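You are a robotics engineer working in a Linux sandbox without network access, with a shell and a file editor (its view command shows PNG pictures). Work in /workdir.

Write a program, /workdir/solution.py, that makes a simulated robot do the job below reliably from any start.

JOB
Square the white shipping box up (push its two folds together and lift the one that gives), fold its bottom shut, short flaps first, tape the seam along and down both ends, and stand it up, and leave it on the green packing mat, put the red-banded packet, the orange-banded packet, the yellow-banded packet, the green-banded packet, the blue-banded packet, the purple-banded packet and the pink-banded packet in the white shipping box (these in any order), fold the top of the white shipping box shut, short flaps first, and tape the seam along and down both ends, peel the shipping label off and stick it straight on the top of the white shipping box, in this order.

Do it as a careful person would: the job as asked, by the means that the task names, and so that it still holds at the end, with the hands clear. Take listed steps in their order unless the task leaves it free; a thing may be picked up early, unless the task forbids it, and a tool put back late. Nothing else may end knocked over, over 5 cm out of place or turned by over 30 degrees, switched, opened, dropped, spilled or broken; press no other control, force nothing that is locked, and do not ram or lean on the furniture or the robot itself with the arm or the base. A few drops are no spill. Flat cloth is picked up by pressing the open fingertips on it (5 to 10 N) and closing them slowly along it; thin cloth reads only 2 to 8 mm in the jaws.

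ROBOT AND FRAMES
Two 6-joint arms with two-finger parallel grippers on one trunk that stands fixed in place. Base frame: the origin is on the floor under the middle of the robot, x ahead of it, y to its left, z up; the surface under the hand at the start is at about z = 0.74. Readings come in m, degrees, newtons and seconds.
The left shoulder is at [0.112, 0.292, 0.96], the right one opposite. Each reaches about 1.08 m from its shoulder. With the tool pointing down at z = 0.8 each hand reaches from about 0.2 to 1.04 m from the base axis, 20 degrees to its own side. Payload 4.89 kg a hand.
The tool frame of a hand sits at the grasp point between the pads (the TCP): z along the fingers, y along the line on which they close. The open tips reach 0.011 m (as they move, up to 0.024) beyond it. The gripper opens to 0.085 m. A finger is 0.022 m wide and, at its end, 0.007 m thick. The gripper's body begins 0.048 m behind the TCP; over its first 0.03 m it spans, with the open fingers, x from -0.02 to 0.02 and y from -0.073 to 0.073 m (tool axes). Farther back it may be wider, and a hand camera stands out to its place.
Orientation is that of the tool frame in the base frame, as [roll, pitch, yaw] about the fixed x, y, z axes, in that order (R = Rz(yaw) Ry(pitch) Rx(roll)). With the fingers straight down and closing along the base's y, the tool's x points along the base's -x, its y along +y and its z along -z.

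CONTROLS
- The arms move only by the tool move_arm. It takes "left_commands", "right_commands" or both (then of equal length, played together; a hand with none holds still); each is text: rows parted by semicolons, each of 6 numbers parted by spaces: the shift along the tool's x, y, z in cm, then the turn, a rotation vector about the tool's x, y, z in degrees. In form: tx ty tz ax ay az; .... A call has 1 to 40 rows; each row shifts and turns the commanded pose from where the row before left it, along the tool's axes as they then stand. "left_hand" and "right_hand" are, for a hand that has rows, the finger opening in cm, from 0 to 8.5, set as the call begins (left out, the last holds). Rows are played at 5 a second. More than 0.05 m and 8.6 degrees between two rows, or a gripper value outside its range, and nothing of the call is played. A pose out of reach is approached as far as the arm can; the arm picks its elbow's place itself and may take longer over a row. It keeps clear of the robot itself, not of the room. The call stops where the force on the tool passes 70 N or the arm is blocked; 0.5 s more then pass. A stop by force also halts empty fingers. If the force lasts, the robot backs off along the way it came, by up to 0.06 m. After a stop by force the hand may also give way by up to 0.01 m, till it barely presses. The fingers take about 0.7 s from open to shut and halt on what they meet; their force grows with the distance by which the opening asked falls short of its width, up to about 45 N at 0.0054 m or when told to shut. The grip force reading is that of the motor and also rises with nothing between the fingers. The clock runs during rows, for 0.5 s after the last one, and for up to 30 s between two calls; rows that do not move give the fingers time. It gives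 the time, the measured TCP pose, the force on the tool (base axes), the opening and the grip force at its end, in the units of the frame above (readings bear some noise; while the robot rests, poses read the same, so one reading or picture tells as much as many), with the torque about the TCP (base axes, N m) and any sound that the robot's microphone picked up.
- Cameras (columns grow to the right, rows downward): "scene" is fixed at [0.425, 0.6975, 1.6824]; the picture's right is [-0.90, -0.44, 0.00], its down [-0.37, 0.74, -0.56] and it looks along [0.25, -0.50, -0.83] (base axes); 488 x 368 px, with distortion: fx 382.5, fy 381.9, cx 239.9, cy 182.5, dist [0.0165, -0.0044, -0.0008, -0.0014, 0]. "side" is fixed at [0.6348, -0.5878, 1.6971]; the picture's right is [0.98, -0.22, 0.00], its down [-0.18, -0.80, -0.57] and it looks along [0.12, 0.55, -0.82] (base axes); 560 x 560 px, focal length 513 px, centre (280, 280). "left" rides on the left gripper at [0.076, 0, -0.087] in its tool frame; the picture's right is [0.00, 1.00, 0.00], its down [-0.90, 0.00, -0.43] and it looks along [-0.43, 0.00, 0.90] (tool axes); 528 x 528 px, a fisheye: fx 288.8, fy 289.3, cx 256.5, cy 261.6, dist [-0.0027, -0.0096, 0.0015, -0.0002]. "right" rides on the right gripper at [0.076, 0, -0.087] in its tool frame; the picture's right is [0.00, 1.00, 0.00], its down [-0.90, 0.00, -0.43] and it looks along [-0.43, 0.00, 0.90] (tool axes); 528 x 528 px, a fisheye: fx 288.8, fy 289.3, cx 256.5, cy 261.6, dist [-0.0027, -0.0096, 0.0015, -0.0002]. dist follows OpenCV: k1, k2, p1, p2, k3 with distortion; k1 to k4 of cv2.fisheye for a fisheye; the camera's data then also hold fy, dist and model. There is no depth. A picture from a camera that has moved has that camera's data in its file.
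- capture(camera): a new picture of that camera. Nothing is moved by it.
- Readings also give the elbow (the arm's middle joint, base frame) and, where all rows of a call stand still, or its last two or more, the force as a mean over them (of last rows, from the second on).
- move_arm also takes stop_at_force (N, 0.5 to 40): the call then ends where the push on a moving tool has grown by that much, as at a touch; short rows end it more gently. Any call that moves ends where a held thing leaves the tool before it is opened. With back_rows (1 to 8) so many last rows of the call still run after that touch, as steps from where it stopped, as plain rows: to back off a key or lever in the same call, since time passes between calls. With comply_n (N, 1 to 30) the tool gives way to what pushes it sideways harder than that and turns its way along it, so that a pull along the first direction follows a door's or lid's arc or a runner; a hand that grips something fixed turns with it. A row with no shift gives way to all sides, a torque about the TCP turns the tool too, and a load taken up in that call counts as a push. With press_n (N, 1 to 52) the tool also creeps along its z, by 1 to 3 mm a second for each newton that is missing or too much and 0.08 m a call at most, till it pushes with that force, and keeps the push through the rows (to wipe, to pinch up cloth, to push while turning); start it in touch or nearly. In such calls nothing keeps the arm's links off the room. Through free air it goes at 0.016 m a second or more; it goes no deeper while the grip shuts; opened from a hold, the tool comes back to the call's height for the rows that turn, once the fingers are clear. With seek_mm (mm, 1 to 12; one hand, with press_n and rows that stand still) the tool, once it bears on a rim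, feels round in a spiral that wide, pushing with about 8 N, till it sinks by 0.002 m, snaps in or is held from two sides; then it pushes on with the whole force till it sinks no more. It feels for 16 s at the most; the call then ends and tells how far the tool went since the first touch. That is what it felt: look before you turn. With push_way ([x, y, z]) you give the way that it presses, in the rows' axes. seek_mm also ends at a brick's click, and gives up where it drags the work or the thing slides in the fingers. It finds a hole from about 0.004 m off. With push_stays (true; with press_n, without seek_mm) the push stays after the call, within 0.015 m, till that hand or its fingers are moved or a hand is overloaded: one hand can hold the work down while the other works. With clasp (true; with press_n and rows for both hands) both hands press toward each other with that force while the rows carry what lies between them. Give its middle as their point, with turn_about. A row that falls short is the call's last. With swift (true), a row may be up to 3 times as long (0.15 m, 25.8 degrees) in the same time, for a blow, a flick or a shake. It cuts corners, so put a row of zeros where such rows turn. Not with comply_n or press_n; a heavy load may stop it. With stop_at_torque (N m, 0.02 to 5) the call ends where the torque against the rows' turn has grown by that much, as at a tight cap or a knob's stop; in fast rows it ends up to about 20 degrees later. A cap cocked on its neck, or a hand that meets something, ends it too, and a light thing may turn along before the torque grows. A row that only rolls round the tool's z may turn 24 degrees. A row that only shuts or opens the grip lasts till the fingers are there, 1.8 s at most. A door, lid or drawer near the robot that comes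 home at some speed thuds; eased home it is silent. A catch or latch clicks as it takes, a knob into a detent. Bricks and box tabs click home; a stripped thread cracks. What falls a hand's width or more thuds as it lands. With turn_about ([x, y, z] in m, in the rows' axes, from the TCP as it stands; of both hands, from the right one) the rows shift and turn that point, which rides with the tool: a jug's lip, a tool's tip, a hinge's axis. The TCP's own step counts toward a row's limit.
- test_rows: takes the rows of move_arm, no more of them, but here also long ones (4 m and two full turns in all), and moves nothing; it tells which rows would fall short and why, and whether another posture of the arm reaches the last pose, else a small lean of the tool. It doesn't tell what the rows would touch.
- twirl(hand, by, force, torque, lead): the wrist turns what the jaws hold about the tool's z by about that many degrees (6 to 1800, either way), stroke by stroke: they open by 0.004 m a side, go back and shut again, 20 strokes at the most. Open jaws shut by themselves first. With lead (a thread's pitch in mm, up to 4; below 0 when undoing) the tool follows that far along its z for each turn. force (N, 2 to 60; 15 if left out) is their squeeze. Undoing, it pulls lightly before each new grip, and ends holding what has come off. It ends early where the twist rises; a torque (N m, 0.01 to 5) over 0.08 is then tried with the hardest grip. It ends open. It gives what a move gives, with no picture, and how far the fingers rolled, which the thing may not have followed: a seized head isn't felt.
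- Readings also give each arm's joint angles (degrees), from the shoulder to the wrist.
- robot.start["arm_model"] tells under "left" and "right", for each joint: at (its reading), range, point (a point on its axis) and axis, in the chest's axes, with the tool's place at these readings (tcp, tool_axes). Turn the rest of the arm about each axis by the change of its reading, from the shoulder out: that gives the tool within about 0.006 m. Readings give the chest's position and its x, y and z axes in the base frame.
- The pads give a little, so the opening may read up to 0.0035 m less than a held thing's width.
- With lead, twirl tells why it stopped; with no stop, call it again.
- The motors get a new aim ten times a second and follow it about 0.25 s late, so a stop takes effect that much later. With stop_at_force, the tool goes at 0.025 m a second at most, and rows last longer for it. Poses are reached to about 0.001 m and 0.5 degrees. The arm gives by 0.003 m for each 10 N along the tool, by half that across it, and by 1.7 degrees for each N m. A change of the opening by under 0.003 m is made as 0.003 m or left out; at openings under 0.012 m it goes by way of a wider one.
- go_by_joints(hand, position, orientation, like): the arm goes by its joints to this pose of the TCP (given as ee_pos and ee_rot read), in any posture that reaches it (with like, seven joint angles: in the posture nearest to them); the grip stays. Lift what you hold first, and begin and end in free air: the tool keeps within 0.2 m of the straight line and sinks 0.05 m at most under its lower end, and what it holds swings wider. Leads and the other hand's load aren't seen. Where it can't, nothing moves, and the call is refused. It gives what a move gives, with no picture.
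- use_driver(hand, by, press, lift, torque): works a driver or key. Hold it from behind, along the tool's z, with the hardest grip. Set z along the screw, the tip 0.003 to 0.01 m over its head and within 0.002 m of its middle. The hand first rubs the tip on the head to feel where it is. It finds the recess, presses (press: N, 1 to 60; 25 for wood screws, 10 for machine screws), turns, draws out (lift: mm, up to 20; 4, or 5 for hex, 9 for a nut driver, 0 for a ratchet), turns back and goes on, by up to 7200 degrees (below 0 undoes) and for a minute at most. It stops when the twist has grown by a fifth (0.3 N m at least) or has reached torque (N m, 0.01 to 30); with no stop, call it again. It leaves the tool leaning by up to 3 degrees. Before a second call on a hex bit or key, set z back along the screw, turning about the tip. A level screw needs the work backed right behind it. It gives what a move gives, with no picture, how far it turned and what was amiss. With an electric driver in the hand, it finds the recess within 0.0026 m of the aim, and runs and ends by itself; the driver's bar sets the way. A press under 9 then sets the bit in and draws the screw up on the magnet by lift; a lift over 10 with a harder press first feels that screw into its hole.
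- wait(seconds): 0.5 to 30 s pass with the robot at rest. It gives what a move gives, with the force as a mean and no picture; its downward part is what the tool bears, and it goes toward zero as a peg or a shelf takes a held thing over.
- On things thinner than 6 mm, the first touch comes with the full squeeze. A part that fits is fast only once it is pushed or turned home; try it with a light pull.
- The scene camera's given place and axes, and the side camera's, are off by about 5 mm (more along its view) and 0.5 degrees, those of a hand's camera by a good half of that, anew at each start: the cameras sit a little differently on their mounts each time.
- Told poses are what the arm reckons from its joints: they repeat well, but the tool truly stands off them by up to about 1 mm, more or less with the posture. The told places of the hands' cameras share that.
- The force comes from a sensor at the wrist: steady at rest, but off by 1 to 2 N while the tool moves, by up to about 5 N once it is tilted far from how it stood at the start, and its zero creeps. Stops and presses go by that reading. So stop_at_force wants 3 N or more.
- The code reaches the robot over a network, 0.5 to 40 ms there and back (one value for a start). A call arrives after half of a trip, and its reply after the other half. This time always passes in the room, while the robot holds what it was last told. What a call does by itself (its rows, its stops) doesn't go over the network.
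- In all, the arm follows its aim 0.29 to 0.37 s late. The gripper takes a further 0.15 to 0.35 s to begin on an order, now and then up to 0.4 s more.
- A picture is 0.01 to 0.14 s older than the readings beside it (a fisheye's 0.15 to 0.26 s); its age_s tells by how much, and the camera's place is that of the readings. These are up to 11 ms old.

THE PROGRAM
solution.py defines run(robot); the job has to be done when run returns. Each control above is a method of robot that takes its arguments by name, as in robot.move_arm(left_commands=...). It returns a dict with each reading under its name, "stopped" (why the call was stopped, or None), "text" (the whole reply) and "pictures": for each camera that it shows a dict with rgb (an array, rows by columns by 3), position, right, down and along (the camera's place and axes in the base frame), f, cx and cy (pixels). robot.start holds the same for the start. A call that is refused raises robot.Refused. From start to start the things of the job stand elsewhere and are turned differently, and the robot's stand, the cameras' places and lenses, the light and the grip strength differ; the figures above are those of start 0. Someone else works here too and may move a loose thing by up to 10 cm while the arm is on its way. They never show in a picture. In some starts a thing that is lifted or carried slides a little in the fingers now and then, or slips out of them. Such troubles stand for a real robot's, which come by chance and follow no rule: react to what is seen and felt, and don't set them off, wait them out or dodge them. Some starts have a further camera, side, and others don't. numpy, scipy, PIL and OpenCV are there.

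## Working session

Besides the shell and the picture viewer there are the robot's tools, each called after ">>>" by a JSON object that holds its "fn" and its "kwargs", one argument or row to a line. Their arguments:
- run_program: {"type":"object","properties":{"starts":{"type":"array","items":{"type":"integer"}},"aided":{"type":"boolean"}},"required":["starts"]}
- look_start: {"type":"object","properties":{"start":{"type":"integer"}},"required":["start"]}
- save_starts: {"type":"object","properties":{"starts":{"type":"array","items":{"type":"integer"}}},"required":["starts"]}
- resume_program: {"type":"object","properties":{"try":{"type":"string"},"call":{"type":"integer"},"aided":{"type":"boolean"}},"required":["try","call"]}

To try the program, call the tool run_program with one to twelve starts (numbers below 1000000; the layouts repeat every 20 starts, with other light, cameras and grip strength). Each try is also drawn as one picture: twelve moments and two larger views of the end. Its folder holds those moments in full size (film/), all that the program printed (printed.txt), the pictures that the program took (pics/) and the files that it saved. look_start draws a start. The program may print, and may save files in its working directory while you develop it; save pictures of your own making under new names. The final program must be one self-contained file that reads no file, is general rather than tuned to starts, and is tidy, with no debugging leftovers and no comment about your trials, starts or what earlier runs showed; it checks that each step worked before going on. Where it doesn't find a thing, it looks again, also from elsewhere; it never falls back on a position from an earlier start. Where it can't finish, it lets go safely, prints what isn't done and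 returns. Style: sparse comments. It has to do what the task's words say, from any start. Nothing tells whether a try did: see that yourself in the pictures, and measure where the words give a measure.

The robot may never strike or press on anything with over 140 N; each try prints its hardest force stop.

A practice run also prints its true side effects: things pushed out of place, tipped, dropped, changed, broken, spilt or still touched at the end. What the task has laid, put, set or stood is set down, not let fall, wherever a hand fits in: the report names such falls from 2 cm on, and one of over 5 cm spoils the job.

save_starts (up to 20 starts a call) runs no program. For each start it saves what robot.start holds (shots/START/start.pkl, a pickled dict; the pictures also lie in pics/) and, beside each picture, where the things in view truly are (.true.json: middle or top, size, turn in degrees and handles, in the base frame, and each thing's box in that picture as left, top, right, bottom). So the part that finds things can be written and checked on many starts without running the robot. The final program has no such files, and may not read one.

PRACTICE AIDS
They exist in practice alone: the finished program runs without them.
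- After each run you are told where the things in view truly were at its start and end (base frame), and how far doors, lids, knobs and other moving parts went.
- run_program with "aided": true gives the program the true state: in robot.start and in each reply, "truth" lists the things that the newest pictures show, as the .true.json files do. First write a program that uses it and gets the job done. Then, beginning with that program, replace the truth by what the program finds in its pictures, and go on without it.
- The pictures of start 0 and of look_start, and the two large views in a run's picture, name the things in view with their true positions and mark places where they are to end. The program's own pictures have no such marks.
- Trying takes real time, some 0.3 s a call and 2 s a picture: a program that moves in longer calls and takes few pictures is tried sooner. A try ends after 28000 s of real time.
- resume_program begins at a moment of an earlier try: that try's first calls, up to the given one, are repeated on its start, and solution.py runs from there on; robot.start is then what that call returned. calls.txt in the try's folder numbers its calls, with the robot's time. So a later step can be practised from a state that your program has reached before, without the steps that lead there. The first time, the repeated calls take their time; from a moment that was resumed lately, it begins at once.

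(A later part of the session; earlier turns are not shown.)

View /workdir/v/scenes0.png

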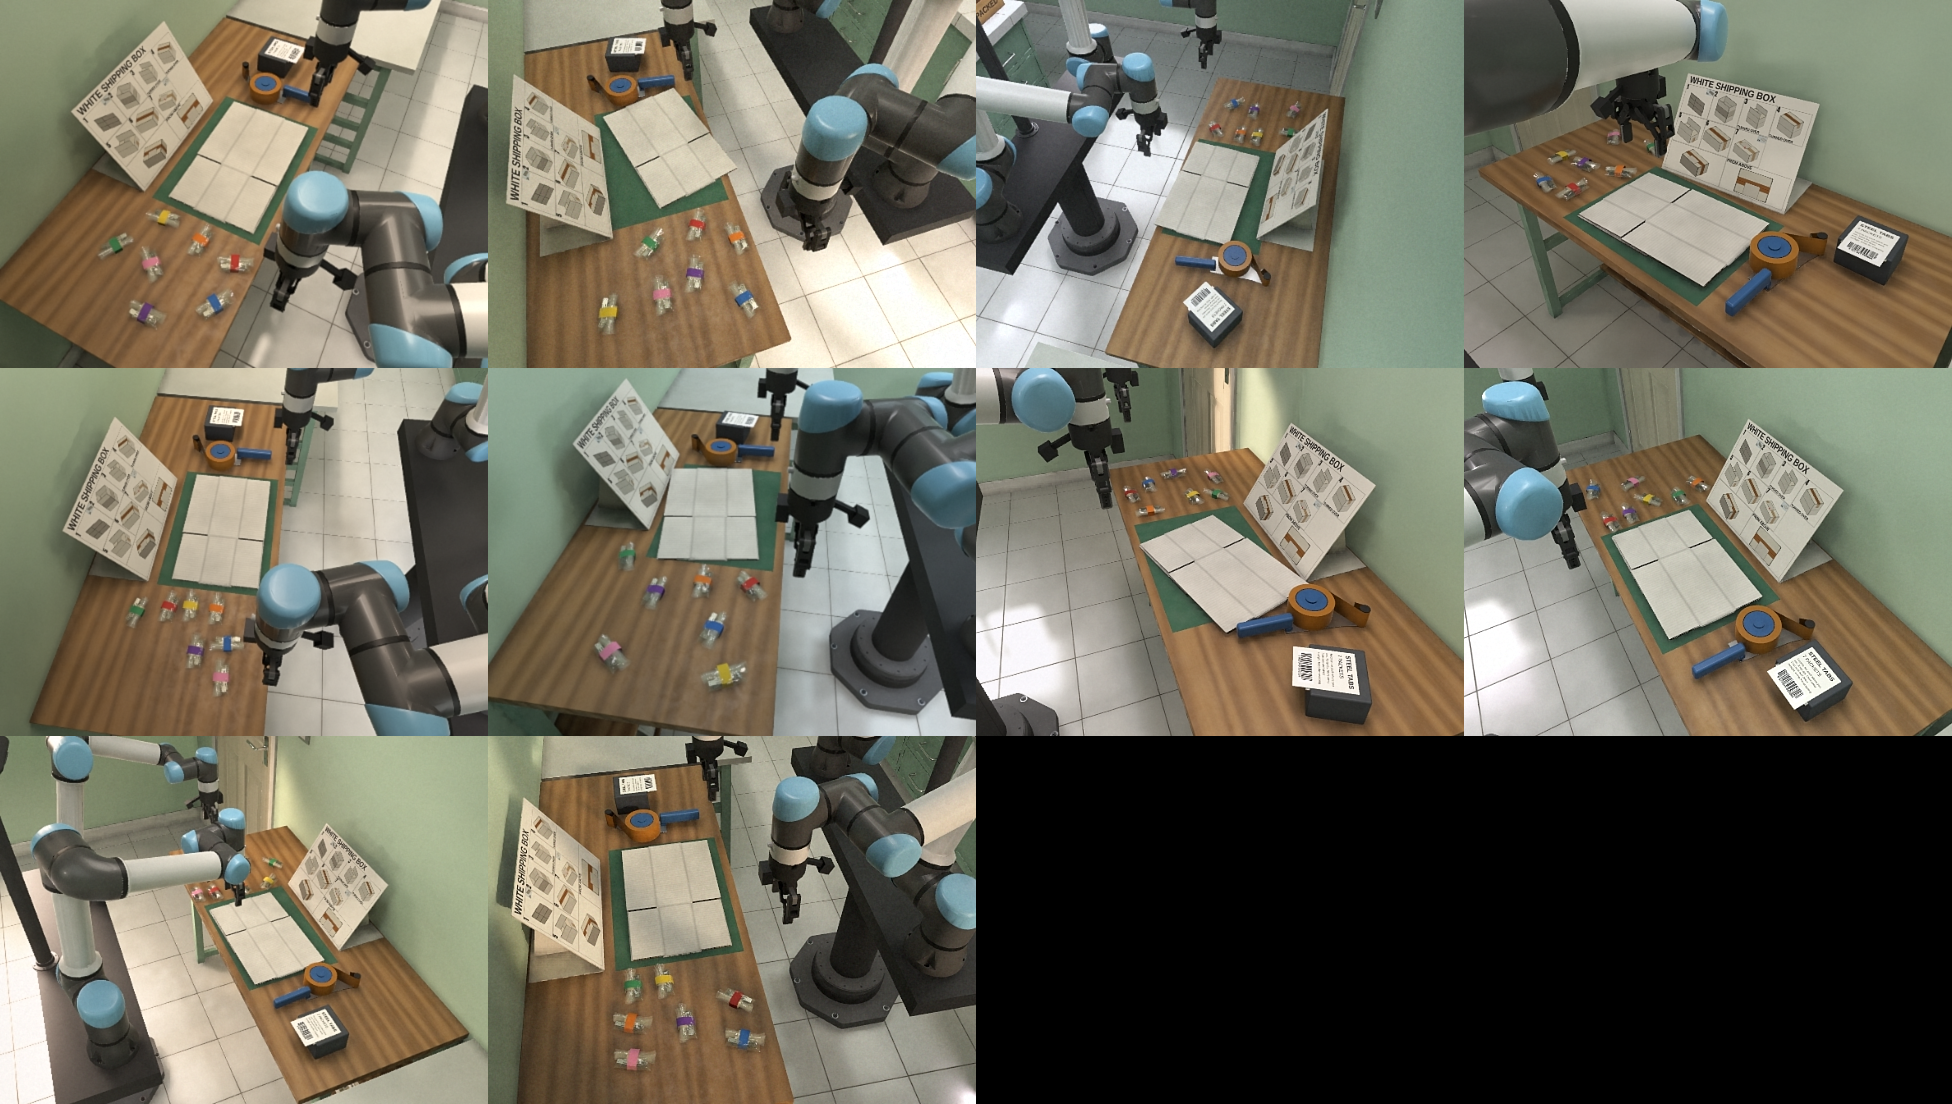

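View /workdir/v/side0.png

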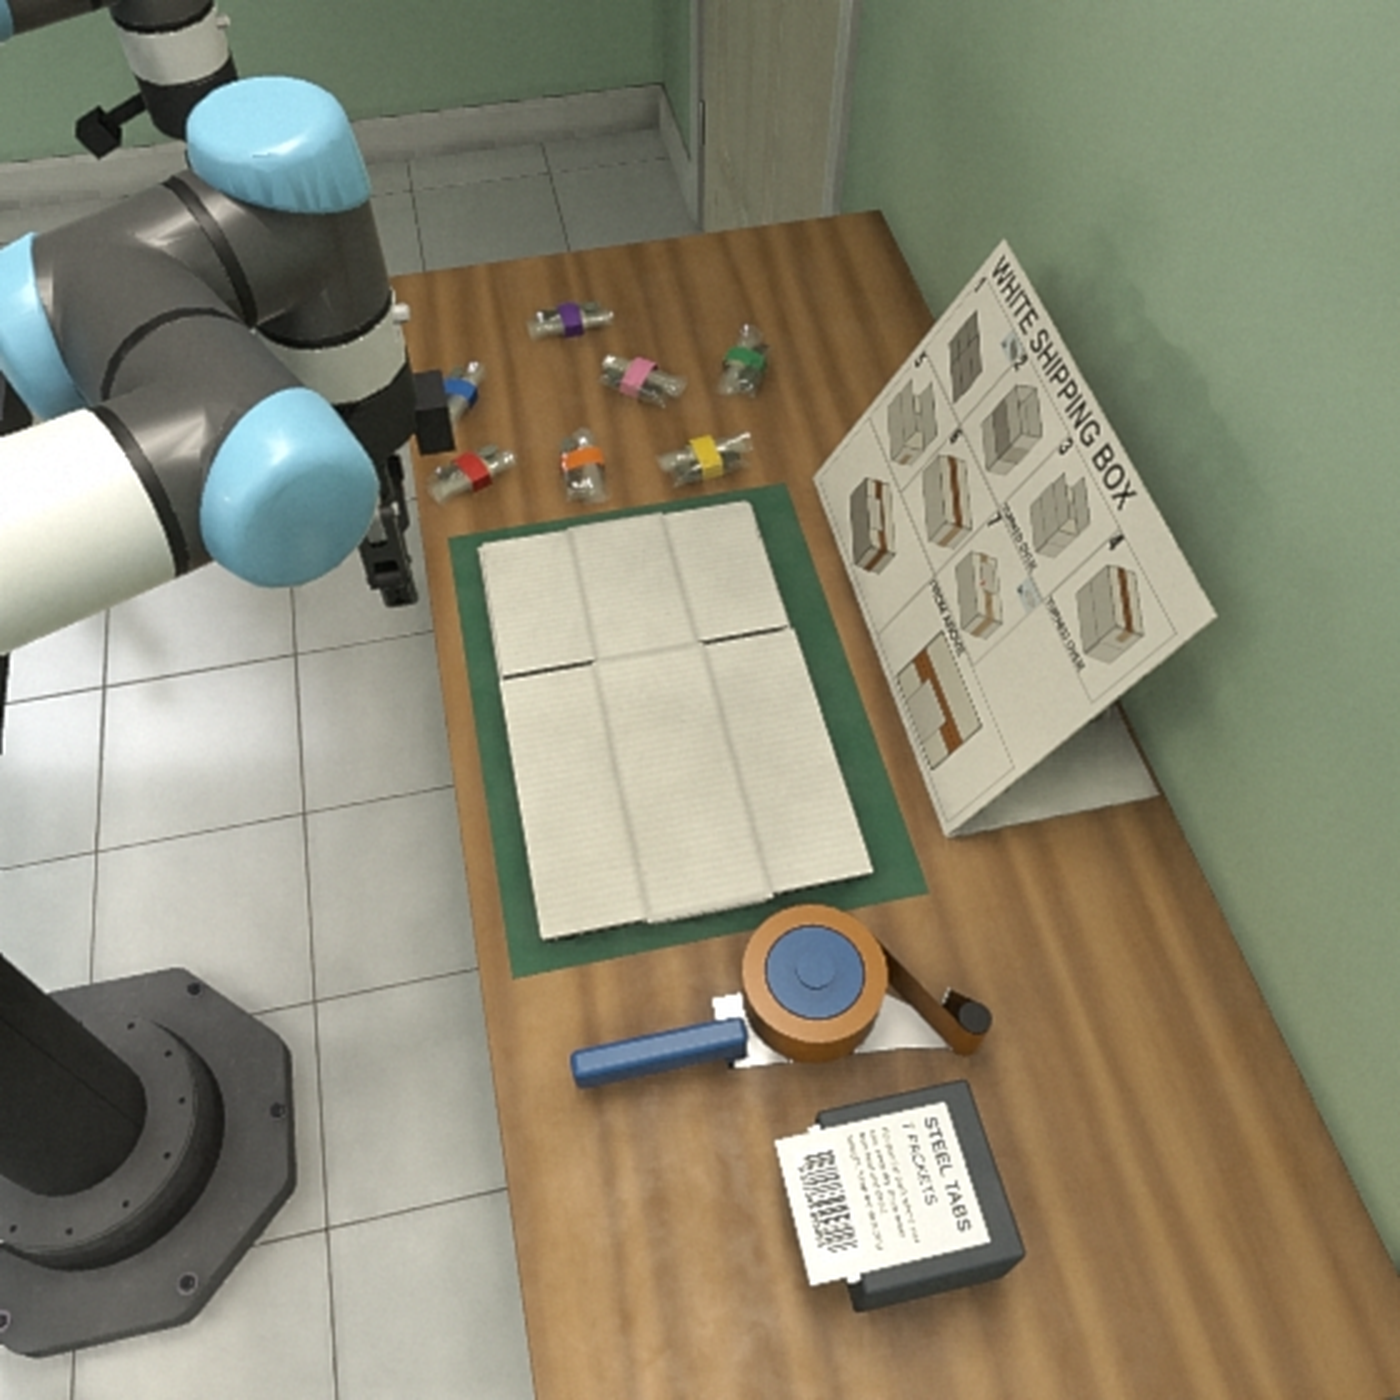

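```bash
cd /workdir
cat > solution.py <<'E'
import os, sys, json, pickle
import numpy as np
from scipy.spatial.transform import Rotation as Rot

def pose_of(r, h):
    return np.array(r[h+'_ee_pos'], float), Rot.from_euler('xyz', r[h+'_ee_rot'], degrees=True).as_matrix()

def rows_to(p0, R0, p1, R1, step=0.045, ang=8):
    rv = Rot.from_matrix(R0.T@R1).as_rotvec()
    n = int(max(1, np.ceil(np.linalg.norm(p1-p0)/step), np.ceil(np.degrees(np.linalg.norm(rv))/ang)))
    out=[]; R=R0
    for i in range(n):
        d = R.T@(p1-p0)/n*100
        out.append(' '.join('%.4f'%v for v in [*d, *np.degrees(rv/n)]))
        R = R@Rot.from_rotvec(rv/n).as_matrix()
    return ';'.join(out)

CAMP=np.array([0.076,0,-0.087])
CAMR=np.array([[0,1,0],[-0.902,0,-0.431],[-0.431,0,0.902]]).T
def cam_pose(eye, target, up):
    z=np.array(target,float)-eye; z/=np.linalg.norm(z)
    x=np.cross(z,up); x/=np.linalg.norm(x); y=np.cross(z,x)
    R=Rot.from_matrix(np.c_[x,y,z]@CAMR.T).as_matrix()
    return np.array(eye)-R@CAMP, R

def run(robot):
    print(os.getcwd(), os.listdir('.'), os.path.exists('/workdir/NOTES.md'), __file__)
    print([m for m in dir(robot) if not m.startswith('_')])
    r = robot.start
    print(r.keys())
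    def go(h,p,R,**k):
        nonlocal r
        p0,R0=pose_of(r,h)
        r=robot.move_arm(**{h+'_commands':rows_to(p0,R0,np.array(p),R)},**k)
        print(r['text']); print(list(r['pictures']))
        return r
    def look(h,eye,t,up):
        go(h,*cam_pose(np.array(eye),t,up))
    look('right',[0.78,0.05,1.0],[1.02,0.05,0.87],[0,0,1])
    print(r.keys()); print(json.dumps(r['truth']))
    c=robot.capture(camera='right'); print(c.keys(), c['text'])
    look('right',[0.70,-0.25,1.10],[0.75,-0.27,0.75],[-1,0,0])
    look('right',[0.72,-0.27,0.98],[0.77,-0.27,0.75],[-1,0,0])
    print(json.dumps(r['truth']))
    look('right',[0.82,-0.25,0.97],[0.87,-0.27,0.75],[-1,0,0])
    look('right',[0.70,-0.42,1.0],[0.8,-0.42,0.8],[-1,0,0])
E
```

```text
(no output)
```

>>> {"fn": "run_program", "kwargs": {
  "starts": [0],
  "aided": true
}}

```text
start 0: the program ran to its end; ended at 15 s after 6 calls; force stops 0; side effects: none; picture: runs/002_start0/film.png
truly, at the start (base frame, m): white shipping box middle [0.74, 0.135, 0.742], turned -90.0 degrees; green packing mat top [0.748, 0.05, 0.74], turned 90.0 degrees; red-banded packet middle [0.609, 0.363, 0.75], turned -157.0 degrees; white shipping box inside top [0.695, 0.135, 0.828], turned -90.0 degrees; orange-banded packet middle [0.72, 0.345, 0.75], turned -92.0 degrees; yellow-banded packet middle [0.846, 0.328, 0.75], turned 8.0 degrees; green-banded packet middle [0.919, 0.456, 0.75], turned 60.0 degrees; blue-banded packet middle [0.605, 0.477, 0.75], turned -121.0 degrees; purple-banded packet middle [0.745, 0.571, 0.75], turned -177.0 degrees; pink-banded packet middle [0.802, 0.459, 0.75], turned -40.0 degrees; shipping label middle [0.798, -0.415, 0.815], turned -90.0 degrees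; white shipping box back bottom flap middle [0.646, -0.035, 0.752], turned to 0.0 degrees (shut 90.0, open 0.0); white shipping box right bottom flap middle [0.65, -0.08, 0.745], turned to -0.0 degrees (shut 90.0, open 0.0); white shipping box front bottom flap middle [0.646, 0.135, 0.742], turned to 0.0 degrees (shut 90.0, open 0.0); white shipping box back wall middle [0.74, -0.035, 0.752], turned to 178.0 degrees (shut 90.0, open 0.0); white shipping box right wall middle [0.74, -0.08, 0.745], turned to 2.0 degrees (shut 90.0, open 0.0)
truly, at the end (base frame, m): white shipping box middle [0.74, 0.135, 0.742], turned -90.0 degrees; green packing mat top [0.748, 0.05, 0.74], turned 90.0 degrees; red-banded packet middle [0.609, 0.363, 0.75], turned -157.0 degrees; white shipping box inside top [0.695, 0.135, 0.828], turned -90.0 degrees; orange-banded packet middle [0.72, 0.345, 0.75], turned -92.0 degrees; yellow-banded packet middle [0.846, 0.328, 0.75], turned 8.0 degrees; green-banded packet middle [0.919, 0.456, 0.75], turned 60.0 degrees; blue-banded packet middle [0.605, 0.477, 0.75], turned -121.0 degrees; purple-banded packet middle [0.745, 0.571, 0.75], turned -177.0 degrees; pink-banded packet middle [0.802, 0.459, 0.75], turned -40.0 degrees; shipping label middle [0.798, -0.415, 0.815], turned -90.0 degrees; label feeder middle [0.821, -0.415, 0.777], turned -90.0 degrees; blue tape gun middle [0.764, -0.26, 0.769], turned 0.0 degrees; white shipping box right wall middle [0.74, -0.08, 0.745], turned to 2.0 degrees (shut 90.0, open 0.0); white shipping box right top flap middle [0.83, -0.08, 0.745], turned to -0.0 degrees (shut 90.0, open 0.0); white shipping box right bottom flap middle [0.65, -0.08, 0.745], turned to -0.0 degrees (shut 90.0, open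 0.0)
truly, parts that move: white shipping box back bottom flap turns from 90 (shut) to 0 (open) degrees: 0 at the start, 0 to 0 on the way, 0 at the end; white shipping box right bottom flap turns from 90 (shut) to 0 (open) degrees: -0 at the start, -0 to -0 on the way, -0 at the end; white shipping box front bottom flap turns from 90 (shut) to 0 (open) degrees: 0 at the start, 0 to 0 on the way, 0 at the end; white shipping box back wall turns from 90 (shut) to 0 (open) degrees: 178 at the start, 178 to 178 on the way, 178 at the end; white shipping box right wall turns from 90 (shut) to 0 (open) degrees: 2 at the start, 2 to 2 on the way, 2 at the end; white shipping box back top flap turns from 90 (shut) to 0 (open) degrees: 0 at the start, 0 to 0 on the way, 0 at the end; white shipping box front top flap turns from 90 (shut) to 0 (open) degrees: 0 at the start, 0 to 0 on the way, 0 at the end; white shipping box left top flap turns from 90 (shut) to 0 (open) degrees: 0 at the start, 0 to 0 on the way, 0 at the end
.26, 0.769], "size": [0.307, 0.125, 0.058], "yaw": 0.0, "tilt": 0, "foot_top_z": [0.74, 0.798], "handles": [[0.67, -0.277, 0.769]]}, {"name": "label feeder", "centre": [0.821, -0.415, 0.777], "size": [0.12, 0.118, 0.075], "yaw": -90.0, "tilt": 0, "foot_top_z": [0.74, 0.815]}, {"name": "white shipping box right wall", "centre": [0.74, -0.08, 0.745], "moves": "turns", "axis": [-1.0, 0.0, 0.0], "pivot": [0.74, 0.005, 0.743], "now": 2.0, "shut_open": [90.0, 0.0]}, {"name": "white shipping box right top flap", "centre": [0.83, -0.08, 0.745], "handles": [[0.865, -0.08, 0.745]], "moves": "turns", "axis": [0.0, -1.0, 0.03], "pivot": [0.787, -0.08, 0.745], "now": -0.0, "shut_open": [90.0, 0.0]}, {"name": "white shipping box right bottom flap", "centre": [0.65, -0.08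, 0.745], "handles": [[0.615, -0.053, 0.744]], "moves": "turns", "axis": [0.0, 1.0, -0.03], "pivot": [0.693, -0.08, 0.745], "now": -0.0, "shut_open": [90.0, 0.0]}]
clock: 13.2
left_ee_pos: [0.4538, 0.4365, 1.007]
left_ee_rot: [-180.0, 0.0, -179.9]
left_wrist_force: [0.1, -0.4, -0.1]
left_torque: [0.05, 0.01, 0.0]
left_gripper_width: 0.0853
left_grip_force: 0.1
left_joint angles: [-22.3, -13.8, 0.0, 122.2, 108.4, 90.0, -22.2]
left_elbow: [-0.0308, 0.3749, 1.373]
right_ee_pos: [0.8751, -0.2584, 0.8684]
right_ee_rot: [-174.7, -12.6, 179.1]
right_wrist_force: [-0.5, -0.2, -0.8]
right_torque: [0.01, -0.01, 0.0]
right_gripper_width: 0.0853
right_grip_force: 0.0
right_joint angles: [3.2, 65.7, 0.0, 25.5, 78.4, 94.4, 4.1]
right_elbow: [0.4469, -0.3909, 1.1351]
right joints allow a turn about the tool's z of: [170.0, -180.0]
chest position: [0.0002, 0.0, 0.9599]
chest axes: [[1.0, 0.0001, 0.0], [-0.0001, 1.0, 0.0], [0.0, 0.0, 1.0]]
[]
clock: 14.9
left_ee_pos: [0.4539, 0.4359, 1.0071]
left_ee_rot: [-180.0, 0.0, -180.0]
left_wrist_force: [-0.2, -0.5, 0.4]
left_torque: [0.07, -0.01, 0.01]
left_gripper_width: 0.0853
left_grip_force: 0.2
left_joint angles: [-22.2, -13.8, 0.0, 122.2, 108.4, 90.0, -22.2]
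left_elbow: [-0.0308, 0.3749, 1.373]
right_ee_pos: [0.777, -0.4204, 0.9148]
right_ee_rot: [179.9, 1.1, -179.8]
right_wrist_force: [0.0, -0.4, 0.7]
right_torque: [0.06, 0.03, 0.0]
right_gripper_width: 0.0853
right_grip_force: 0.1
right_joint angles: [-10.9, 34.4, 0.0, 79.0, 114.4, 89.7, -11.1]
right_elbow: [0.297, -0.4591, 1.3113]
right joints allow a turn about the tool's z of: [180.0, -160.0]
chest position: [-0.0, -0.0001, 0.9599]
chest axes: [[1.0, -0.0002, 0.0001], [0.0002, 1.0, 0.0001], [-0.0001, -0.0001, 1.0]]
[]
```

```bash
cd /workdir; ls -R runs | head -50; cut -c1-900 runs/002_start0/printed.txt | head -45; cat runs/002_start0/calls.txt | cut -c1-300
```

```text
runs:
002_start0

runs/002_start0:
calls.txt
film
film.png
pics
printed.txt
solution.py

runs/002_start0/film:
00_0s.png
01_0s.png
02_5s.png
03_5s.png
04_5s.png
05_5s.png
06_10s.png
07_10s.png
08_10s.png
09_10s.png
10_15s.png
11_15s.png

runs/002_start0/pics:
000_left.json
000_left.png
000_right.json
000_right.png
000_scene.json
000_scene.png
000_side.json
000_side.png
003_right.json
003_right.png
/workdir/runs/002_start0 ['.link', 'solution.py', 'printed.txt', 'pics'] True solution.py
['Refused', 'start']
dict_keys(['stopped', 'text', 'clock', 'left_ee_pos', 'left_ee_rot', 'left_wrist_force', 'left_torque', 'left_gripper_width', 'left_grip_force', 'left_joint angles', 'left_elbow', 'right_ee_pos', 'right_ee_rot', 'right_wrist_force', 'right_torque', 'right_gripper_width', 'right_grip_force', 'right_joint angles', 'right_elbow', 'chest position', 'chest axes', 'truth', 'pictures', 'arm_model'])
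clock: 5.3
left_ee_pos: [0.4538, 0.4363, 1.0071]
left_ee_rot: [-180.0, 0.0, -180.0]
left_wrist_force: [0.1, -0.3, 0.1]
left_torque: [0.04, 0.02, 0.0]
left_gripper_width: 0.0853
left_grip_force: 0.1
left_joint angles: [-22.3, -13.8, 0.0, 122.2, 108.4, 90.0, -22.2]
left_elbow: [-0.0308, 0.3749, 1.373]
right_ee_pos: [0.8497, 0.0484, 0.926]
right_ee_rot: [117.3, -83.4, 68.3]
right_wrist_force: [0.6, -1.2, 1.0]
right_torque: [-0.05, 0.1, 0.15]
right_gripper_width: 0.0853
right_grip_force: 0.1
right_joint angles: [28.2, 70.2, 0.0, 62.3, 219.3, 112.8, 175.4]
right_elbow: [0.409, -0.2251, 1.1043]
right hand out of reach, approached as far as the arm can: row 23 (row 23: joint 6 at its end (1 is at the shoulder); short by 0.015 m and 8.0 degrees)
right joints allow a turn about the tool's z of: [0.0, -350.0]
chest position: [0.0001, 0.0, 0.9599]
chest axes: [[1.0, 0.0001, 0.0], [-0.0001, 1.0, 0.0], [0.0, 0.0, 1.0]]
[]
dict_keys(['stopped', 'text', 'clock', 'left_ee_pos', 'left_ee_rot', 'left_wrist_force', 'left_torque', 'left_gripper_width', 'left_grip_force', 'left_joint angles', 'left_elbow', 'right_ee_pos', 'right_ee_rot', 'right_wrist_force', 'right_torque', 'right_gripper_width', 'right_grip_force', 'right_joint angles', 'right_elbow', 'right hand out of reach, approached as far as the arm can', "right joints allow a turn about the tool's z of", 'chest position', 'chest axes', 'truth', 'pictures'])
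[{"name": "white shipping box", "centre": [0.74, 0.135, 0.742], "size": [0.26, 0.101, 0.004], "yaw": -90.0, "tilt": 0, "foot_top_z": [0.74, 0.743]}, {"name": "green packing mat", "top": [0.748, 0.05, 0.74], "size": [0.47, 0.345], "yaw": 90.0}, {"name": "red-banded packet", "centre": [0.609, 0.363, 0.75], "size": [0.094, 0.043, 0.02], "yaw": -157.0, "tilt": 0, "foot_top_z": [0.74, 0.761]}, {"name": "white shipping box inside", "top": [0.695, 0.135, 0.828], "size": [0.248, 0.158], "yaw": -90.0}, {"name": "orange-banded packet", "centre": [0.72, 0.345, 0.75], "size": [0.094, 0.043, 0.02], "yaw": -92.0, "tilt": 0, "foot_top_z": [0.74, 0.761]}, {"name": "yellow-banded packet", "centre": [0.846, 0.328, 0.75], "size": [0.094, 0.043, 0.02], "yaw": 8.0, "tilt": 0, "foot_top_z": [0.74, 0.761]}, {"name": "green-banded packet", "centre": [0.919, 0.456, 0.75], "size": [0.094, 0.043, 0.02], "yaw": 60.
dict_keys(['stopped', 'text', 'taken', 'truth', 'pictures']) taken
clock: 10.5
left_ee_pos: [0.4537, 0.4365, 1.007]
left_ee_rot: [-180.0, 0.0, -180.0]
left_wrist_force: [0.1, -0.2, -0.3]
left_torque: [0.03, 0.02, -0.01]
left_gripper_width: 0.0853
left_grip_force: 0.0
left_joint angles: [-22.3, -13.8, 0.0, 122.2, 108.4, 90.0, -22.2]
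left_elbow: [-0.0308, 0.3749, 1.373]
right_ee_pos: [0.7468, -0.2561, 0.9953]
right_ee_rot: [-176.6, -17.5, 178.9]
right_wrist_force: [0.0, -0.1, -0.7]
right_torque: [0.03, 0.08, 0.01]
right_gripper_width: 0.0853
right_grip_force: 0.0
right_joint angles: [3.2, 41.5, 0.0, 51.7, 75.5, 92.1, 4.1]
right_elbow: [0.341, -0.3968, 1.2782]
1 5.3 s move_arm
2 5.4 s capture
3 10.5 s move_arm
4 11.8 s move_arm
5 13.2 s move_arm
6 14.9 s move_arm
```

```bash
cd /workdir; python3 -c "
from PIL import Image
Image.open('runs/002_start0/pics/003_right.png').resize((1320,1320),Image.LANCZOS).save('v/a.png')"; tail -n 30 runs/002_start0/printed.txt | head -0; grep -o '{"name": "blue tape gun[^}]*}' runs/002_start0/printed.txt | head -1; grep -n taken runs/002_start0/printed.txt | cut -c1-300
```

```text
{"name": "blue tape gun", "centre": [0.764, -0.26, 0.769], "size": [0.307, 0.125, 0.058], "yaw": 0.0, "tilt": 0, "foot_top_z": [0.74, 0.798], "handles": [[0.67, -0.277, 0.769]]}
28:dict_keys(['stopped', 'text', 'taken', 'truth', 'pictures']) taken
```

View /workdir/v/a.png

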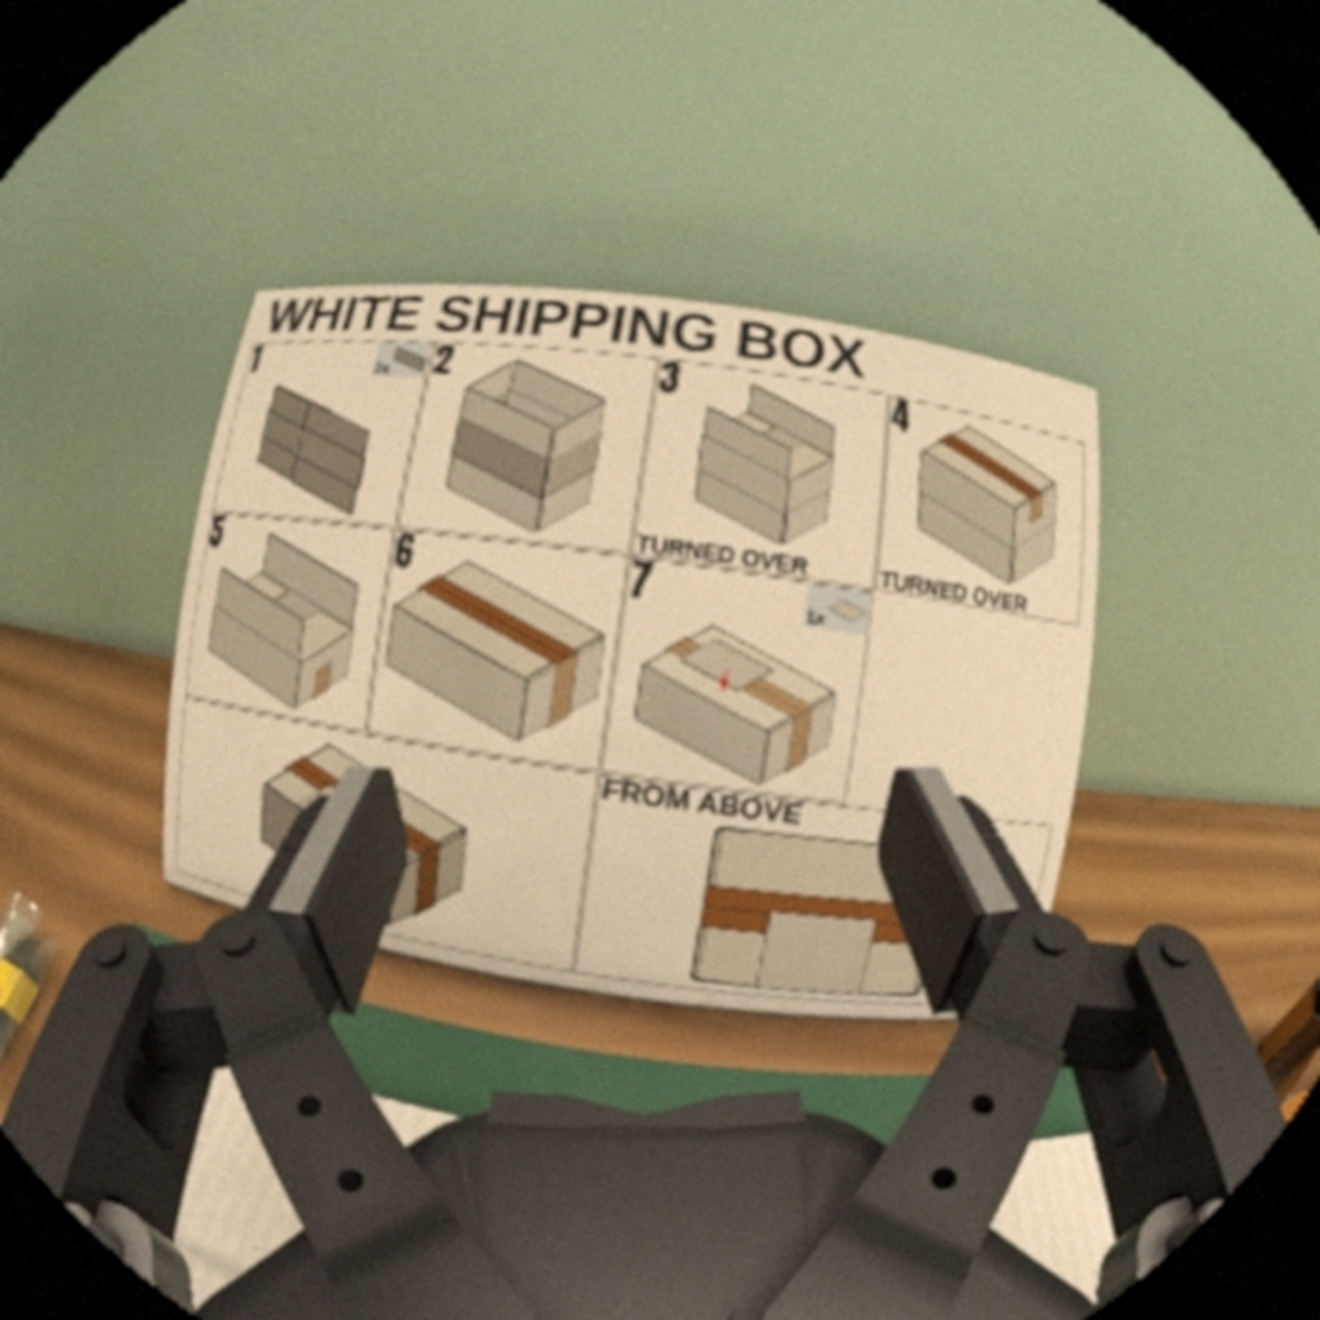

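```bash
cd /workdir; mkdir -p dev; cat > dev/base.py <<'E'
import numpy as np, cv2
from scipy.spatial.transform import Rotation as Rot

def unit(v):
    v=np.asarray(v,float); return v/np.linalg.norm(v)
def rot(axis,deg): return Rot.from_rotvec(unit(axis)*np.radians(deg)).as_matrix()
X,Y,Z=np.eye(3)
def T(p=(0,0,0),R=np.eye(3)):
    M=np.eye(4); M[:3,:3]=R; M[:3,3]=p; return M
def inv(M): return T(-M[:3,:3].T@M[:3,3],M[:3,:3].T)
def ap(M,p): return np.asarray(p,float)@M[:3,:3].T+M[:3,3]
def tool(p,z,y=None,x=None):
    z=unit(z)
    if y is None: y=np.cross(z,x)
    y=unit(np.asarray(y,float)-z*np.dot(y,z))
    return T(p,np.c_[np.cross(y,z),y,z])
def between(A,B,s):
    rv=Rot.from_matrix(A[:3,:3].T@B[:3,:3]).as_rotvec()
    return T(A[:3,3]+(B[:3,3]-A[:3,3])*s,A[:3,:3]@Rot.from_rotvec(rv*s).as_matrix())
def gap(A,B):
    return np.linalg.norm(A[:3,3]-B[:3,3]),np.degrees(Rot.from_matrix(A[:3,:3].T@B[:3,:3]).magnitude())
CAM=T([0.076,0,-0.087],Rot.from_matrix(np.array([[0,1,0],[-0.9025,0,-0.4306],[-0.4306,0,0.9025]]).T).as_matrix())
def looking(eye,target,up):
    z=unit(np.subtract(target,eye)); x=unit(np.cross(z,up))
    return T(eye,np.c_[x,np.cross(z,x),z])@inv(CAM)

class Cam:
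    def __init__(s,d):
        s.d=d; s.rgb=d.get('rgb'); s.p=np.array(d['position'],float)
        s.R=Rot.from_matrix(np.c_[d['right'],d['down'],d['along']]).as_matrix()
        s.f=np.array([d['f'],d.get('fy',d['f'])]); s.c=np.array([d['cx'],d['cy']])
        s.model=d.get('model'); s.k=np.array(d.get('dist',[0]*5),float)
    def project(s,P):
        P=np.asarray(P,float); q=(P-s.p)@s.R
        if s.model=='fisheye':
            r=np.hypot(q[...,0],q[...,1])+1e-12; t=np.arctan2(r,q[...,2]); k=s.k; t2=t*t
            u=q[...,:2]*(t*(1+t2*(k[0]+t2*(k[1]+t2*(k[2]+t2*k[3]))))/r)[...,None]
        else:
            u=q[...,:2]/np.maximum(q[...,2:],1e-3); x,y=u[...,0],u[...,1]; r2=x*x+y*y; k=s.k
            g=1+r2*(k[0]+r2*(k[1]+r2*k[4]))
            u=np.stack([x*g+2*k[2]*x*y+k[3]*(r2+2*x*x),y*g+k[2]*(r2+2*y*y)+2*k[3]*x*y],-1)
        return u*s.f+s.c
    def ray(s,uv):
        u=(np.asarray(uv,float)-s.c)/s.f; k=s.k
        if s.model=='fisheye':
            d=np.linalg.norm(u,axis=-1)+1e-12; t=d.copy()
            for _ in range(8):
                t2=t*t; t=d/(1+t2*(k[0]+t2*(k[1]+t2*(k[2]+t2*k[3]))))
            q=np.concatenate([u*(np.sin(t)/d)[...,None],np.cos(t)[...,None]],-1)
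        else:
            v=cv2.undistortPoints(u.reshape(-1,1,2),np.eye(3),k).reshape(u.shape)
            q=np.concatenate([v,np.ones_like(v[...,:1])],-1); q/=np.linalg.norm(q,axis=-1,keepdims=True)
        return q@s.R.T
    def on_plane(s,uv,z,n=Z):
        d=s.ray(uv); return s.p+d*((z-s.p@n)/(d@n))[...,None]
    def ortho(s,M,xr,yr,res):
        xs=np.arange(xr[0],xr[1],res); ys=np.arange(yr[0],yr[1],res)
        g=np.stack([*np.meshgrid(xs,ys,indexing='ij'),np.zeros((len(xs),len(ys)))],-1)
        uv=s.project(ap(M,g)).astype(np.float32)
        return cv2.remap(s.rgb,uv[...,0],uv[...,1],cv2.INTER_CUBIC)

def load(path):
    import json
    from PIL import Image
    d=json.load(open(path.replace('.png','.json'))); d['rgb']=np.array(Image.open(path).convert('RGB')); return Cam(d)

class Bot:
    def __init__(s,robot):
        s.robot=robot; s.r=robot.start; s.cmd={h:s.pose(h) for h in('left','right')}; s.verbose=True
    def pose(s,h): return T(s.r[h+'_ee_pos'],Rot.from_euler('xyz',s.r[h+'_ee_rot'],degrees=True).as_matrix())
    def force(s,h): return np.array(s.r[h+'_wrist_force'])
    def say(s,tag=''):
        r=s.r
        out='%s t=%.1f'%(tag,r['clock'])
        for h in('left','right'):
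            out+=' | %s %s %s F%s M%s w%.1f'%(h[0].upper(),r[h+'_ee_pos'],r[h+'_ee_rot'],r[h+'_wrist_force'],r[h+'_torque'],r[h+'_gripper_width']*1000)
        ex=[l for l in r['text'].split('\n') if not l.startswith(('clock','left_','right_','chest')) and 'allow a turn' not in l]
        print(out,r['stopped'] or '',*ex)
    def move(s,left=None,right=None,step=0.04,turn=7.5,grip=None,still=0,**k):
        ways={h:([w] if isinstance(w,np.ndarray) else list(w)) for h,w in(('left',left),('right',right)) if w is not None}
        n=max(len(w) for w in ways.values())
        rows={h:[] for h in ways}; last={h:s.cmd[h] for h in ways}
        for i in range(n):
            to={h:w[min(i,len(w)-1)] for h,w in ways.items()}
            m=max(int(np.ceil(max(gap(last[h],to[h])[0]/step,gap(last[h],to[h])[1]/turn,1e-9))) for h in ways)
            for h in ways:
                rows[h]+=[between(last[h],to[h],(j+1)/m) for j in range(m)]; last[h]=to[h]
        for h in ways: rows[h]+=[rows[h][-1]]*still
        n=len(next(iter(rows.values())))
        for a in range(0,n,40):
            args=dict(k)
            for h in ways:
                P=[s.cmd[h]]+rows[h][a:a+40]; txt=[]
                for A,B in zip(P,P[1:]):
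                    D=inv(A)@B
                    txt.append(' '.join('%.4f'%v for v in[*D[:3,3]*100,*Rot.from_matrix(D[:3,:3]).as_rotvec(degrees=True)]))
                args[h+'_commands']=';'.join(txt); s.cmd[h]=P[-1]
                if grip and h in grip: args[h+'_hand']=grip[h]*100
            s.r=s.robot.move_arm(**args)
            if s.verbose: s.say()
            off=bool(s.r['stopped']) or 'out of reach' in s.r['text']
            if off:
                for h in ways: s.cmd[h]=s.pose(h)
                return False
        return True
    def go(s,h,M,grip=None,**k): return s.move(**{h:M},grip=None if grip is None else {h:grip},**k)
    def grip(s,h,w,still=3): return s.go(h,s.cmd[h],grip=w,still=still)
    def joints(s,h,M,like=None):
        k={} if like is None else {'like':list(like)}
        s.r=s.robot.go_by_joints(hand=h,position=M[:3,3].tolist(),orientation=Rot.from_matrix(M[:3,:3]).as_euler('xyz',degrees=True).tolist(),**k)
        s.cmd[h]=s.pose(h)
        if s.verbose: s.say('J')
    def wait(s,t=0.5):
        s.r=s.robot.wait(seconds=t)
        if s.verbose: s.say('W')
    def shot(s,c):
        r=s.robot.capture(camera=c); s.truth={t['name']:t for t in r.get('truth',[])}
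        return Cam(r['pictures'][c])
E
cat > solution.py <<'E'
import sys; sys.path.insert(0,'/workdir/dev')
from base import *
import time
def run(robot):
    b=Bot(robot); t0=time.time()
    def look(eye,t,up,h='right'):
        b.go(h,looking(eye,t,up)); b.shot(h); print(time.time()-t0)
    look([0.66,-0.26,1.10],[0.72,-0.26,0.75],[-1,0,0])
    look([0.66,-0.26,0.97],[0.70,-0.26,0.75],[-1,0,0])
    look([0.83,-0.26,0.94],[0.88,-0.26,0.75],[-1,0,0])
    look([0.86,-0.14,0.93],[0.89,-0.25,0.77],[-1,0,0])
    look([0.86,-0.25,1.0],[0.89,-0.25,0.77],[-1,0,0])
    look([0.84,-0.35,0.95],[0.89,-0.28,0.77],[-1,0,0])
    look([0.72,-0.415,1.03],[0.81,-0.415,0.8],[-1,0,0])
    look([0.60,-0.415,0.92],[0.80,-0.415,0.8],[-1,0,0])
    look([0.62,-0.415,0.92],[0.78,-0.415,0.78],[-1,0,-1])
    look([0.68,-0.25,0.97],[0.72,-0.15,0.74],[-1,0,0])
    print(b.truth)
E
```

```text
(no output)
```

>>> {"fn": "run_program", "kwargs": {
  "starts": [4]
}}

```text
start 4: the program ran to its end; ended at 18 s after 20 calls; force stops 0; side effects: none; picture: runs/003_start4/film.png
truly, at the start (base frame, m): white shipping box middle [0.79, 0.085, 0.742], turned -90.0 degrees; green packing mat top [0.798, 0.0, 0.74], turned 90.0 degrees; red-banded packet middle [0.911, 0.305, 0.75], turned -98.0 degrees; white shipping box inside top [0.745, 0.085, 0.828], turned -90.0 degrees; orange-banded packet middle [0.77, 0.295, 0.75], turned -92.0 degrees; yellow-banded packet middle [0.848, 0.295, 0.75], turned -89.0 degrees; green-banded packet middle [1.006, 0.329, 0.75], turned 78.0 degrees; blue-banded packet middle [0.724, 0.39, 0.75], turned 8.0 degrees; purple-banded packet middle [0.809, 0.423, 0.75], turned -91.0 degrees; pink-banded packet middle [0.727, 0.483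, 0.75], turned -86.0 degrees; shipping label middle [0.848, -0.465, 0.815], turned -90.0 degrees; white shipping box back bottom flap middle [0.696, -0.085, 0.752], turned to 0.0 degrees (shut 90.0, open 0.0); white shipping box back wall middle [0.79, -0.085, 0.752], turned to 178.0 degrees (shut 90.0, open 0.0); white shipping box front bottom flap middle [0.696, 0.085, 0.742], turned to 0.0 degrees (shut 90.0, open 0.0); white shipping box left bottom flap middle [0.7, 0.13, 0.749], turned to 0.0 degrees (shut 90.0, open 0.0); white shipping box back top flap middle [0.884, -0.085, 0.752], turned to 0.0 degrees (shut 90.0, open 0.0)
truly, at the end (base frame, m): white shipping box middle [0.79, 0.085, 0.742], turned -90.0 degrees; green packing mat top [0.798, 0.0, 0.74], turned 90.0 degrees; red-banded packet middle [0.911, 0.305, 0.75], turned -98.0 degrees; white shipping box inside top [0.745, 0.085, 0.828], turned -90.0 degrees; orange-banded packet middle [0.77, 0.295, 0.75], turned -92.0 degrees; yellow-banded packet middle [0.848, 0.295, 0.75], turned -89.0 degrees; green-banded packet middle [1.006, 0.329, 0.75], turned 78.0 degrees; blue-banded packet middle [0.724, 0.39, 0.75], turned 8.0 degrees; purple-banded packet middle [0.809, 0.423, 0.75], turned -91.0 degrees; pink-banded packet middle [0.727, 0.483, 0.75], turned -86.0 degrees; shipping label middle [0.848, -0.465, 0.815], turned -90.0 degrees; white shipping box right bottom flap middle [0.7, -0.13, 0.745], turned to -0.0 degrees (shut 90.0, open 0.0); white shipping box right wall middle [0.79, -0.13, 0.745], turned to 2.0 degrees (shut 90.0, open 0.0); white shipping box back bottom flap middle [0.696, -0.085, 0.752], turned to 0.0 degrees (shut 90.0, open 0.0); blue tape gun middle [0.814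, -0.31, 0.769], turned 0.0 degrees; white shipping box back wall middle [0.79, -0.085, 0.752], turned to 178.0 degrees (shut 90.0, open 0.0)
truly, parts that move: white shipping box back bottom flap turns from 90 (shut) to 0 (open) degrees: 0 at the start, 0 to 0 on the way, 0 at the end; white shipping box back wall turns from 90 (shut) to 0 (open) degrees: 178 at the start, 178 to 178 on the way, 178 at the end; white shipping box front bottom flap turns from 90 (shut) to 0 (open) degrees: 0 at the start, 0 to 0 on the way, 0 at the end; white shipping box left bottom flap turns from 90 (shut) to 0 (open) degrees: 0 at the start, 0 to 0 on the way, 0 at the end; white shipping box back top flap turns from 90 (shut) to 0 (open) degrees: 0 at the start, 0 to 0 on the way, 0 at the end; white shipping box right bottom flap turns from 90 (shut) to 0 (open) degrees: -0 at the start, -0 to -0 on the way, -0 at the end; white shipping box right wall turns from 90 (shut) to 0 (open) degrees: 2 at the start, 2 to 2 on the way, 2 at the end; white shipping box right top flap turns from 90 (shut) to 0 (open) degrees: -0 at the start, -0 to -0 on the way, -0 at the end
 t=1.7 | L [0.6155, 0.4606, 1.0404] [-180.0, 0.0, 179.9] F[-0.1, 0.0, -0.2] M[0.01, 0.01, 0.0] w85.0 | R [0.7094, -0.2601, 0.996] [179.8, -15.6, -179.9] F[0.1, 0.9, 0.4] M[-0.14, 0.01, 0.06] w85.0 
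2.8785946369171143
 t=3.2 | L [0.6155, 0.4606, 1.0403] [-179.9, -0.1, 179.9] F[0.0, -0.7, -0.2] M[0.11, 0.03, -0.01] w85.0 | R [0.7109, -0.2601, 0.8659] [179.9, -15.4, -179.9] F[0.2, 0.4, 0.2] M[-0.06, 0.05, 0.06] w85.0 
5.414379835128784
 t=4.9 | L [0.6154, 0.4605, 1.0404] [-180.0, 0.0, 179.9] F[0.3, 0.1, -0.1] M[-0.01, 0.08, 0.0] w85.0 | R [0.8884, -0.2602, 0.8406] [179.8, -11.1, -179.8] F[0.2, 0.6, 0.1] M[-0.09, 0.02, 0.04] w85.0 
7.988146066665649
 t=6.2 | L [0.6154, 0.4609, 1.0403] [-179.9, -0.1, 180.0] F[0.2, -0.3, 0.3] M[0.04, 0.05, 0.0] w85.0 | R [0.8935, -0.241, 0.8412] [-169.4, -12.0, 177.4] F[0.1, 0.5, 0.7] M[-0.05, 0.01, 0.03] w85.0  right hand out of reach, approached as far as the arm can: row 2 (row 2: joint 3 at its end (1 is at the shoulder); short by 0.007 m and 4.0 degrees)
10.604902267456055
 t=7.1 | L [0.6153, 0.4605, 1.0405] [-179.9, -0.1, 179.9] F[0.6, -0.4, 0.2] M[0.05, 0.09, 0.01] w85.0 | R [0.8926, -0.2427, 0.8447] [-170.1, -12.3, 177.5] F[-0.1, 0.6, 0.4] M[-0.07, -0.01, 0.03] w85.0  right hand out of reach, approached as far as the arm can: row 1 (row 1: joint 3 at its end (1 is at the shoulder); short by 0.024 m and 5.0 degrees)
12.462234497070312
 t=9.0 | L [0.6157, 0.4602, 1.0403] [-180.0, -0.1, 179.9] F[-0.2, -0.3, -0.4] M[0.06, 0.0, -0.01] w85.0 | R [0.8987, -0.314, 0.8564] [158.4, -10.3, -175.9] F[0.7, 0.3, -0.5] M[-0.01, 0.1, 0.08] w85.0 
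15.369187831878662
 t=11.6 | L [0.6154, 0.4606, 1.0403] [-179.9, -0.1, 179.9] F[0.6, -0.2, 0.0] M[0.04, 0.11, -0.02] w85.0 | R [0.791, -0.4141, 0.9371] [-180.0, -4.1, -180.0] F[0.2, 0.7, 0.1] M[-0.1, 0.06, 0.03] w85.0 
19.150688648223877
 t=13.6 | L [0.6154, 0.4605, 1.0403] [-179.9, -0.1, 179.9] F[0.2, -0.4, -0.4] M[0.07, 0.05, 0.0] w85.0 | R [0.7127, -0.4143, 0.8889] [179.9, 33.6, -180.0] F[-0.1, 0.2, 0.2] M[0.0, -0.08, -0.03] w85.0 
22.505218267440796
 t=15.6 | L [0.6154, 0.4606, 1.0403] [-179.9, -0.1, 179.9] F[0.2, 0.0, -0.2] M[0.0, 0.05, -0.01] w85.0 | R [0.725, -0.4151, 0.8693] [179.8, 23.3, 179.9] F[-0.3, 0.1, 0.0] M[-0.01, -0.07, -0.02] w85.0 
25.21546983718872
 t=17.7 | L [0.6155, 0.4606, 1.0403] [-180.0, -0.1, 179.9] F[-0.2, -0.2, -0.2] M[0.03, 0.0, -0.01] w85.0 | R [0.7284, -0.2078, 0.8726] [155.6, -15.0, -173.4] F[1.2, -0.6, -0.7] M[0.1, 0.16, 0.08] w85.0 
28.968894481658936
{}
```

```bash
cd /workdir; cat > dev/mont.py <<'E'
import sys,glob
from PIL import Image, ImageDraw
def mont(files,out,cols=3,size=600,crop=None):
    ims=[Image.open(f).convert('RGB') for f in files]
    if crop: ims=[i.crop(crop) for i in ims]
    h=max(int(i.size[1]*size/i.size[0]) for i in ims)
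    W=Image.new('RGB',(size*min(cols,len(ims)),h*((len(ims)+cols-1)//cols)))
    for k,(i,f) in enumerate(zip(ims,files)):
        j=i.resize((size,int(i.size[1]*size/i.size[0])),Image.LANCZOS); ImageDraw.Draw(j).text((3,3),f.split('/')[-1],fill=(255,255,0))
        W.paste(j,((k%cols)*size,(k//cols)*h))
    W.save(out)
if __name__=='__main__':
    run=sorted(glob.glob('/workdir/runs/%s*'%sys.argv[1]))[-1] if sys.argv[1]!='last' else sorted(glob.glob('/workdir/runs/*'))[-1]
    fs=[f for f in sorted(glob.glob(run+'/pics/*.png')) if not f.split('/')[-1].startswith('000_')]
    sel=sys.argv[2] if len(sys.argv)>2 else ':'
    fs=eval('fs[%s]'%sel) if ':' in sel else [fs[int(i)] for i in sel.split(',')]
    mont(fs,'/workdir/v/m.png',int(sys.argv[3]) if len(sys.argv)>3 else 3,int(sys.argv[4]) if len(sys.argv)>4 else 500, eval(sys.argv[5]) if len(sys.argv)>5 else None)
    print(run,[f.split('/')[-1] for f in fs])
E
python3 dev/mont.py last 0,2,5,6,7,8 3 600
```

```text
/workdir/runs/003_start4 ['002_right.png', '006_right.png', '013_right.png', '016_right.png', '018_right.png', '020_right.png']
```

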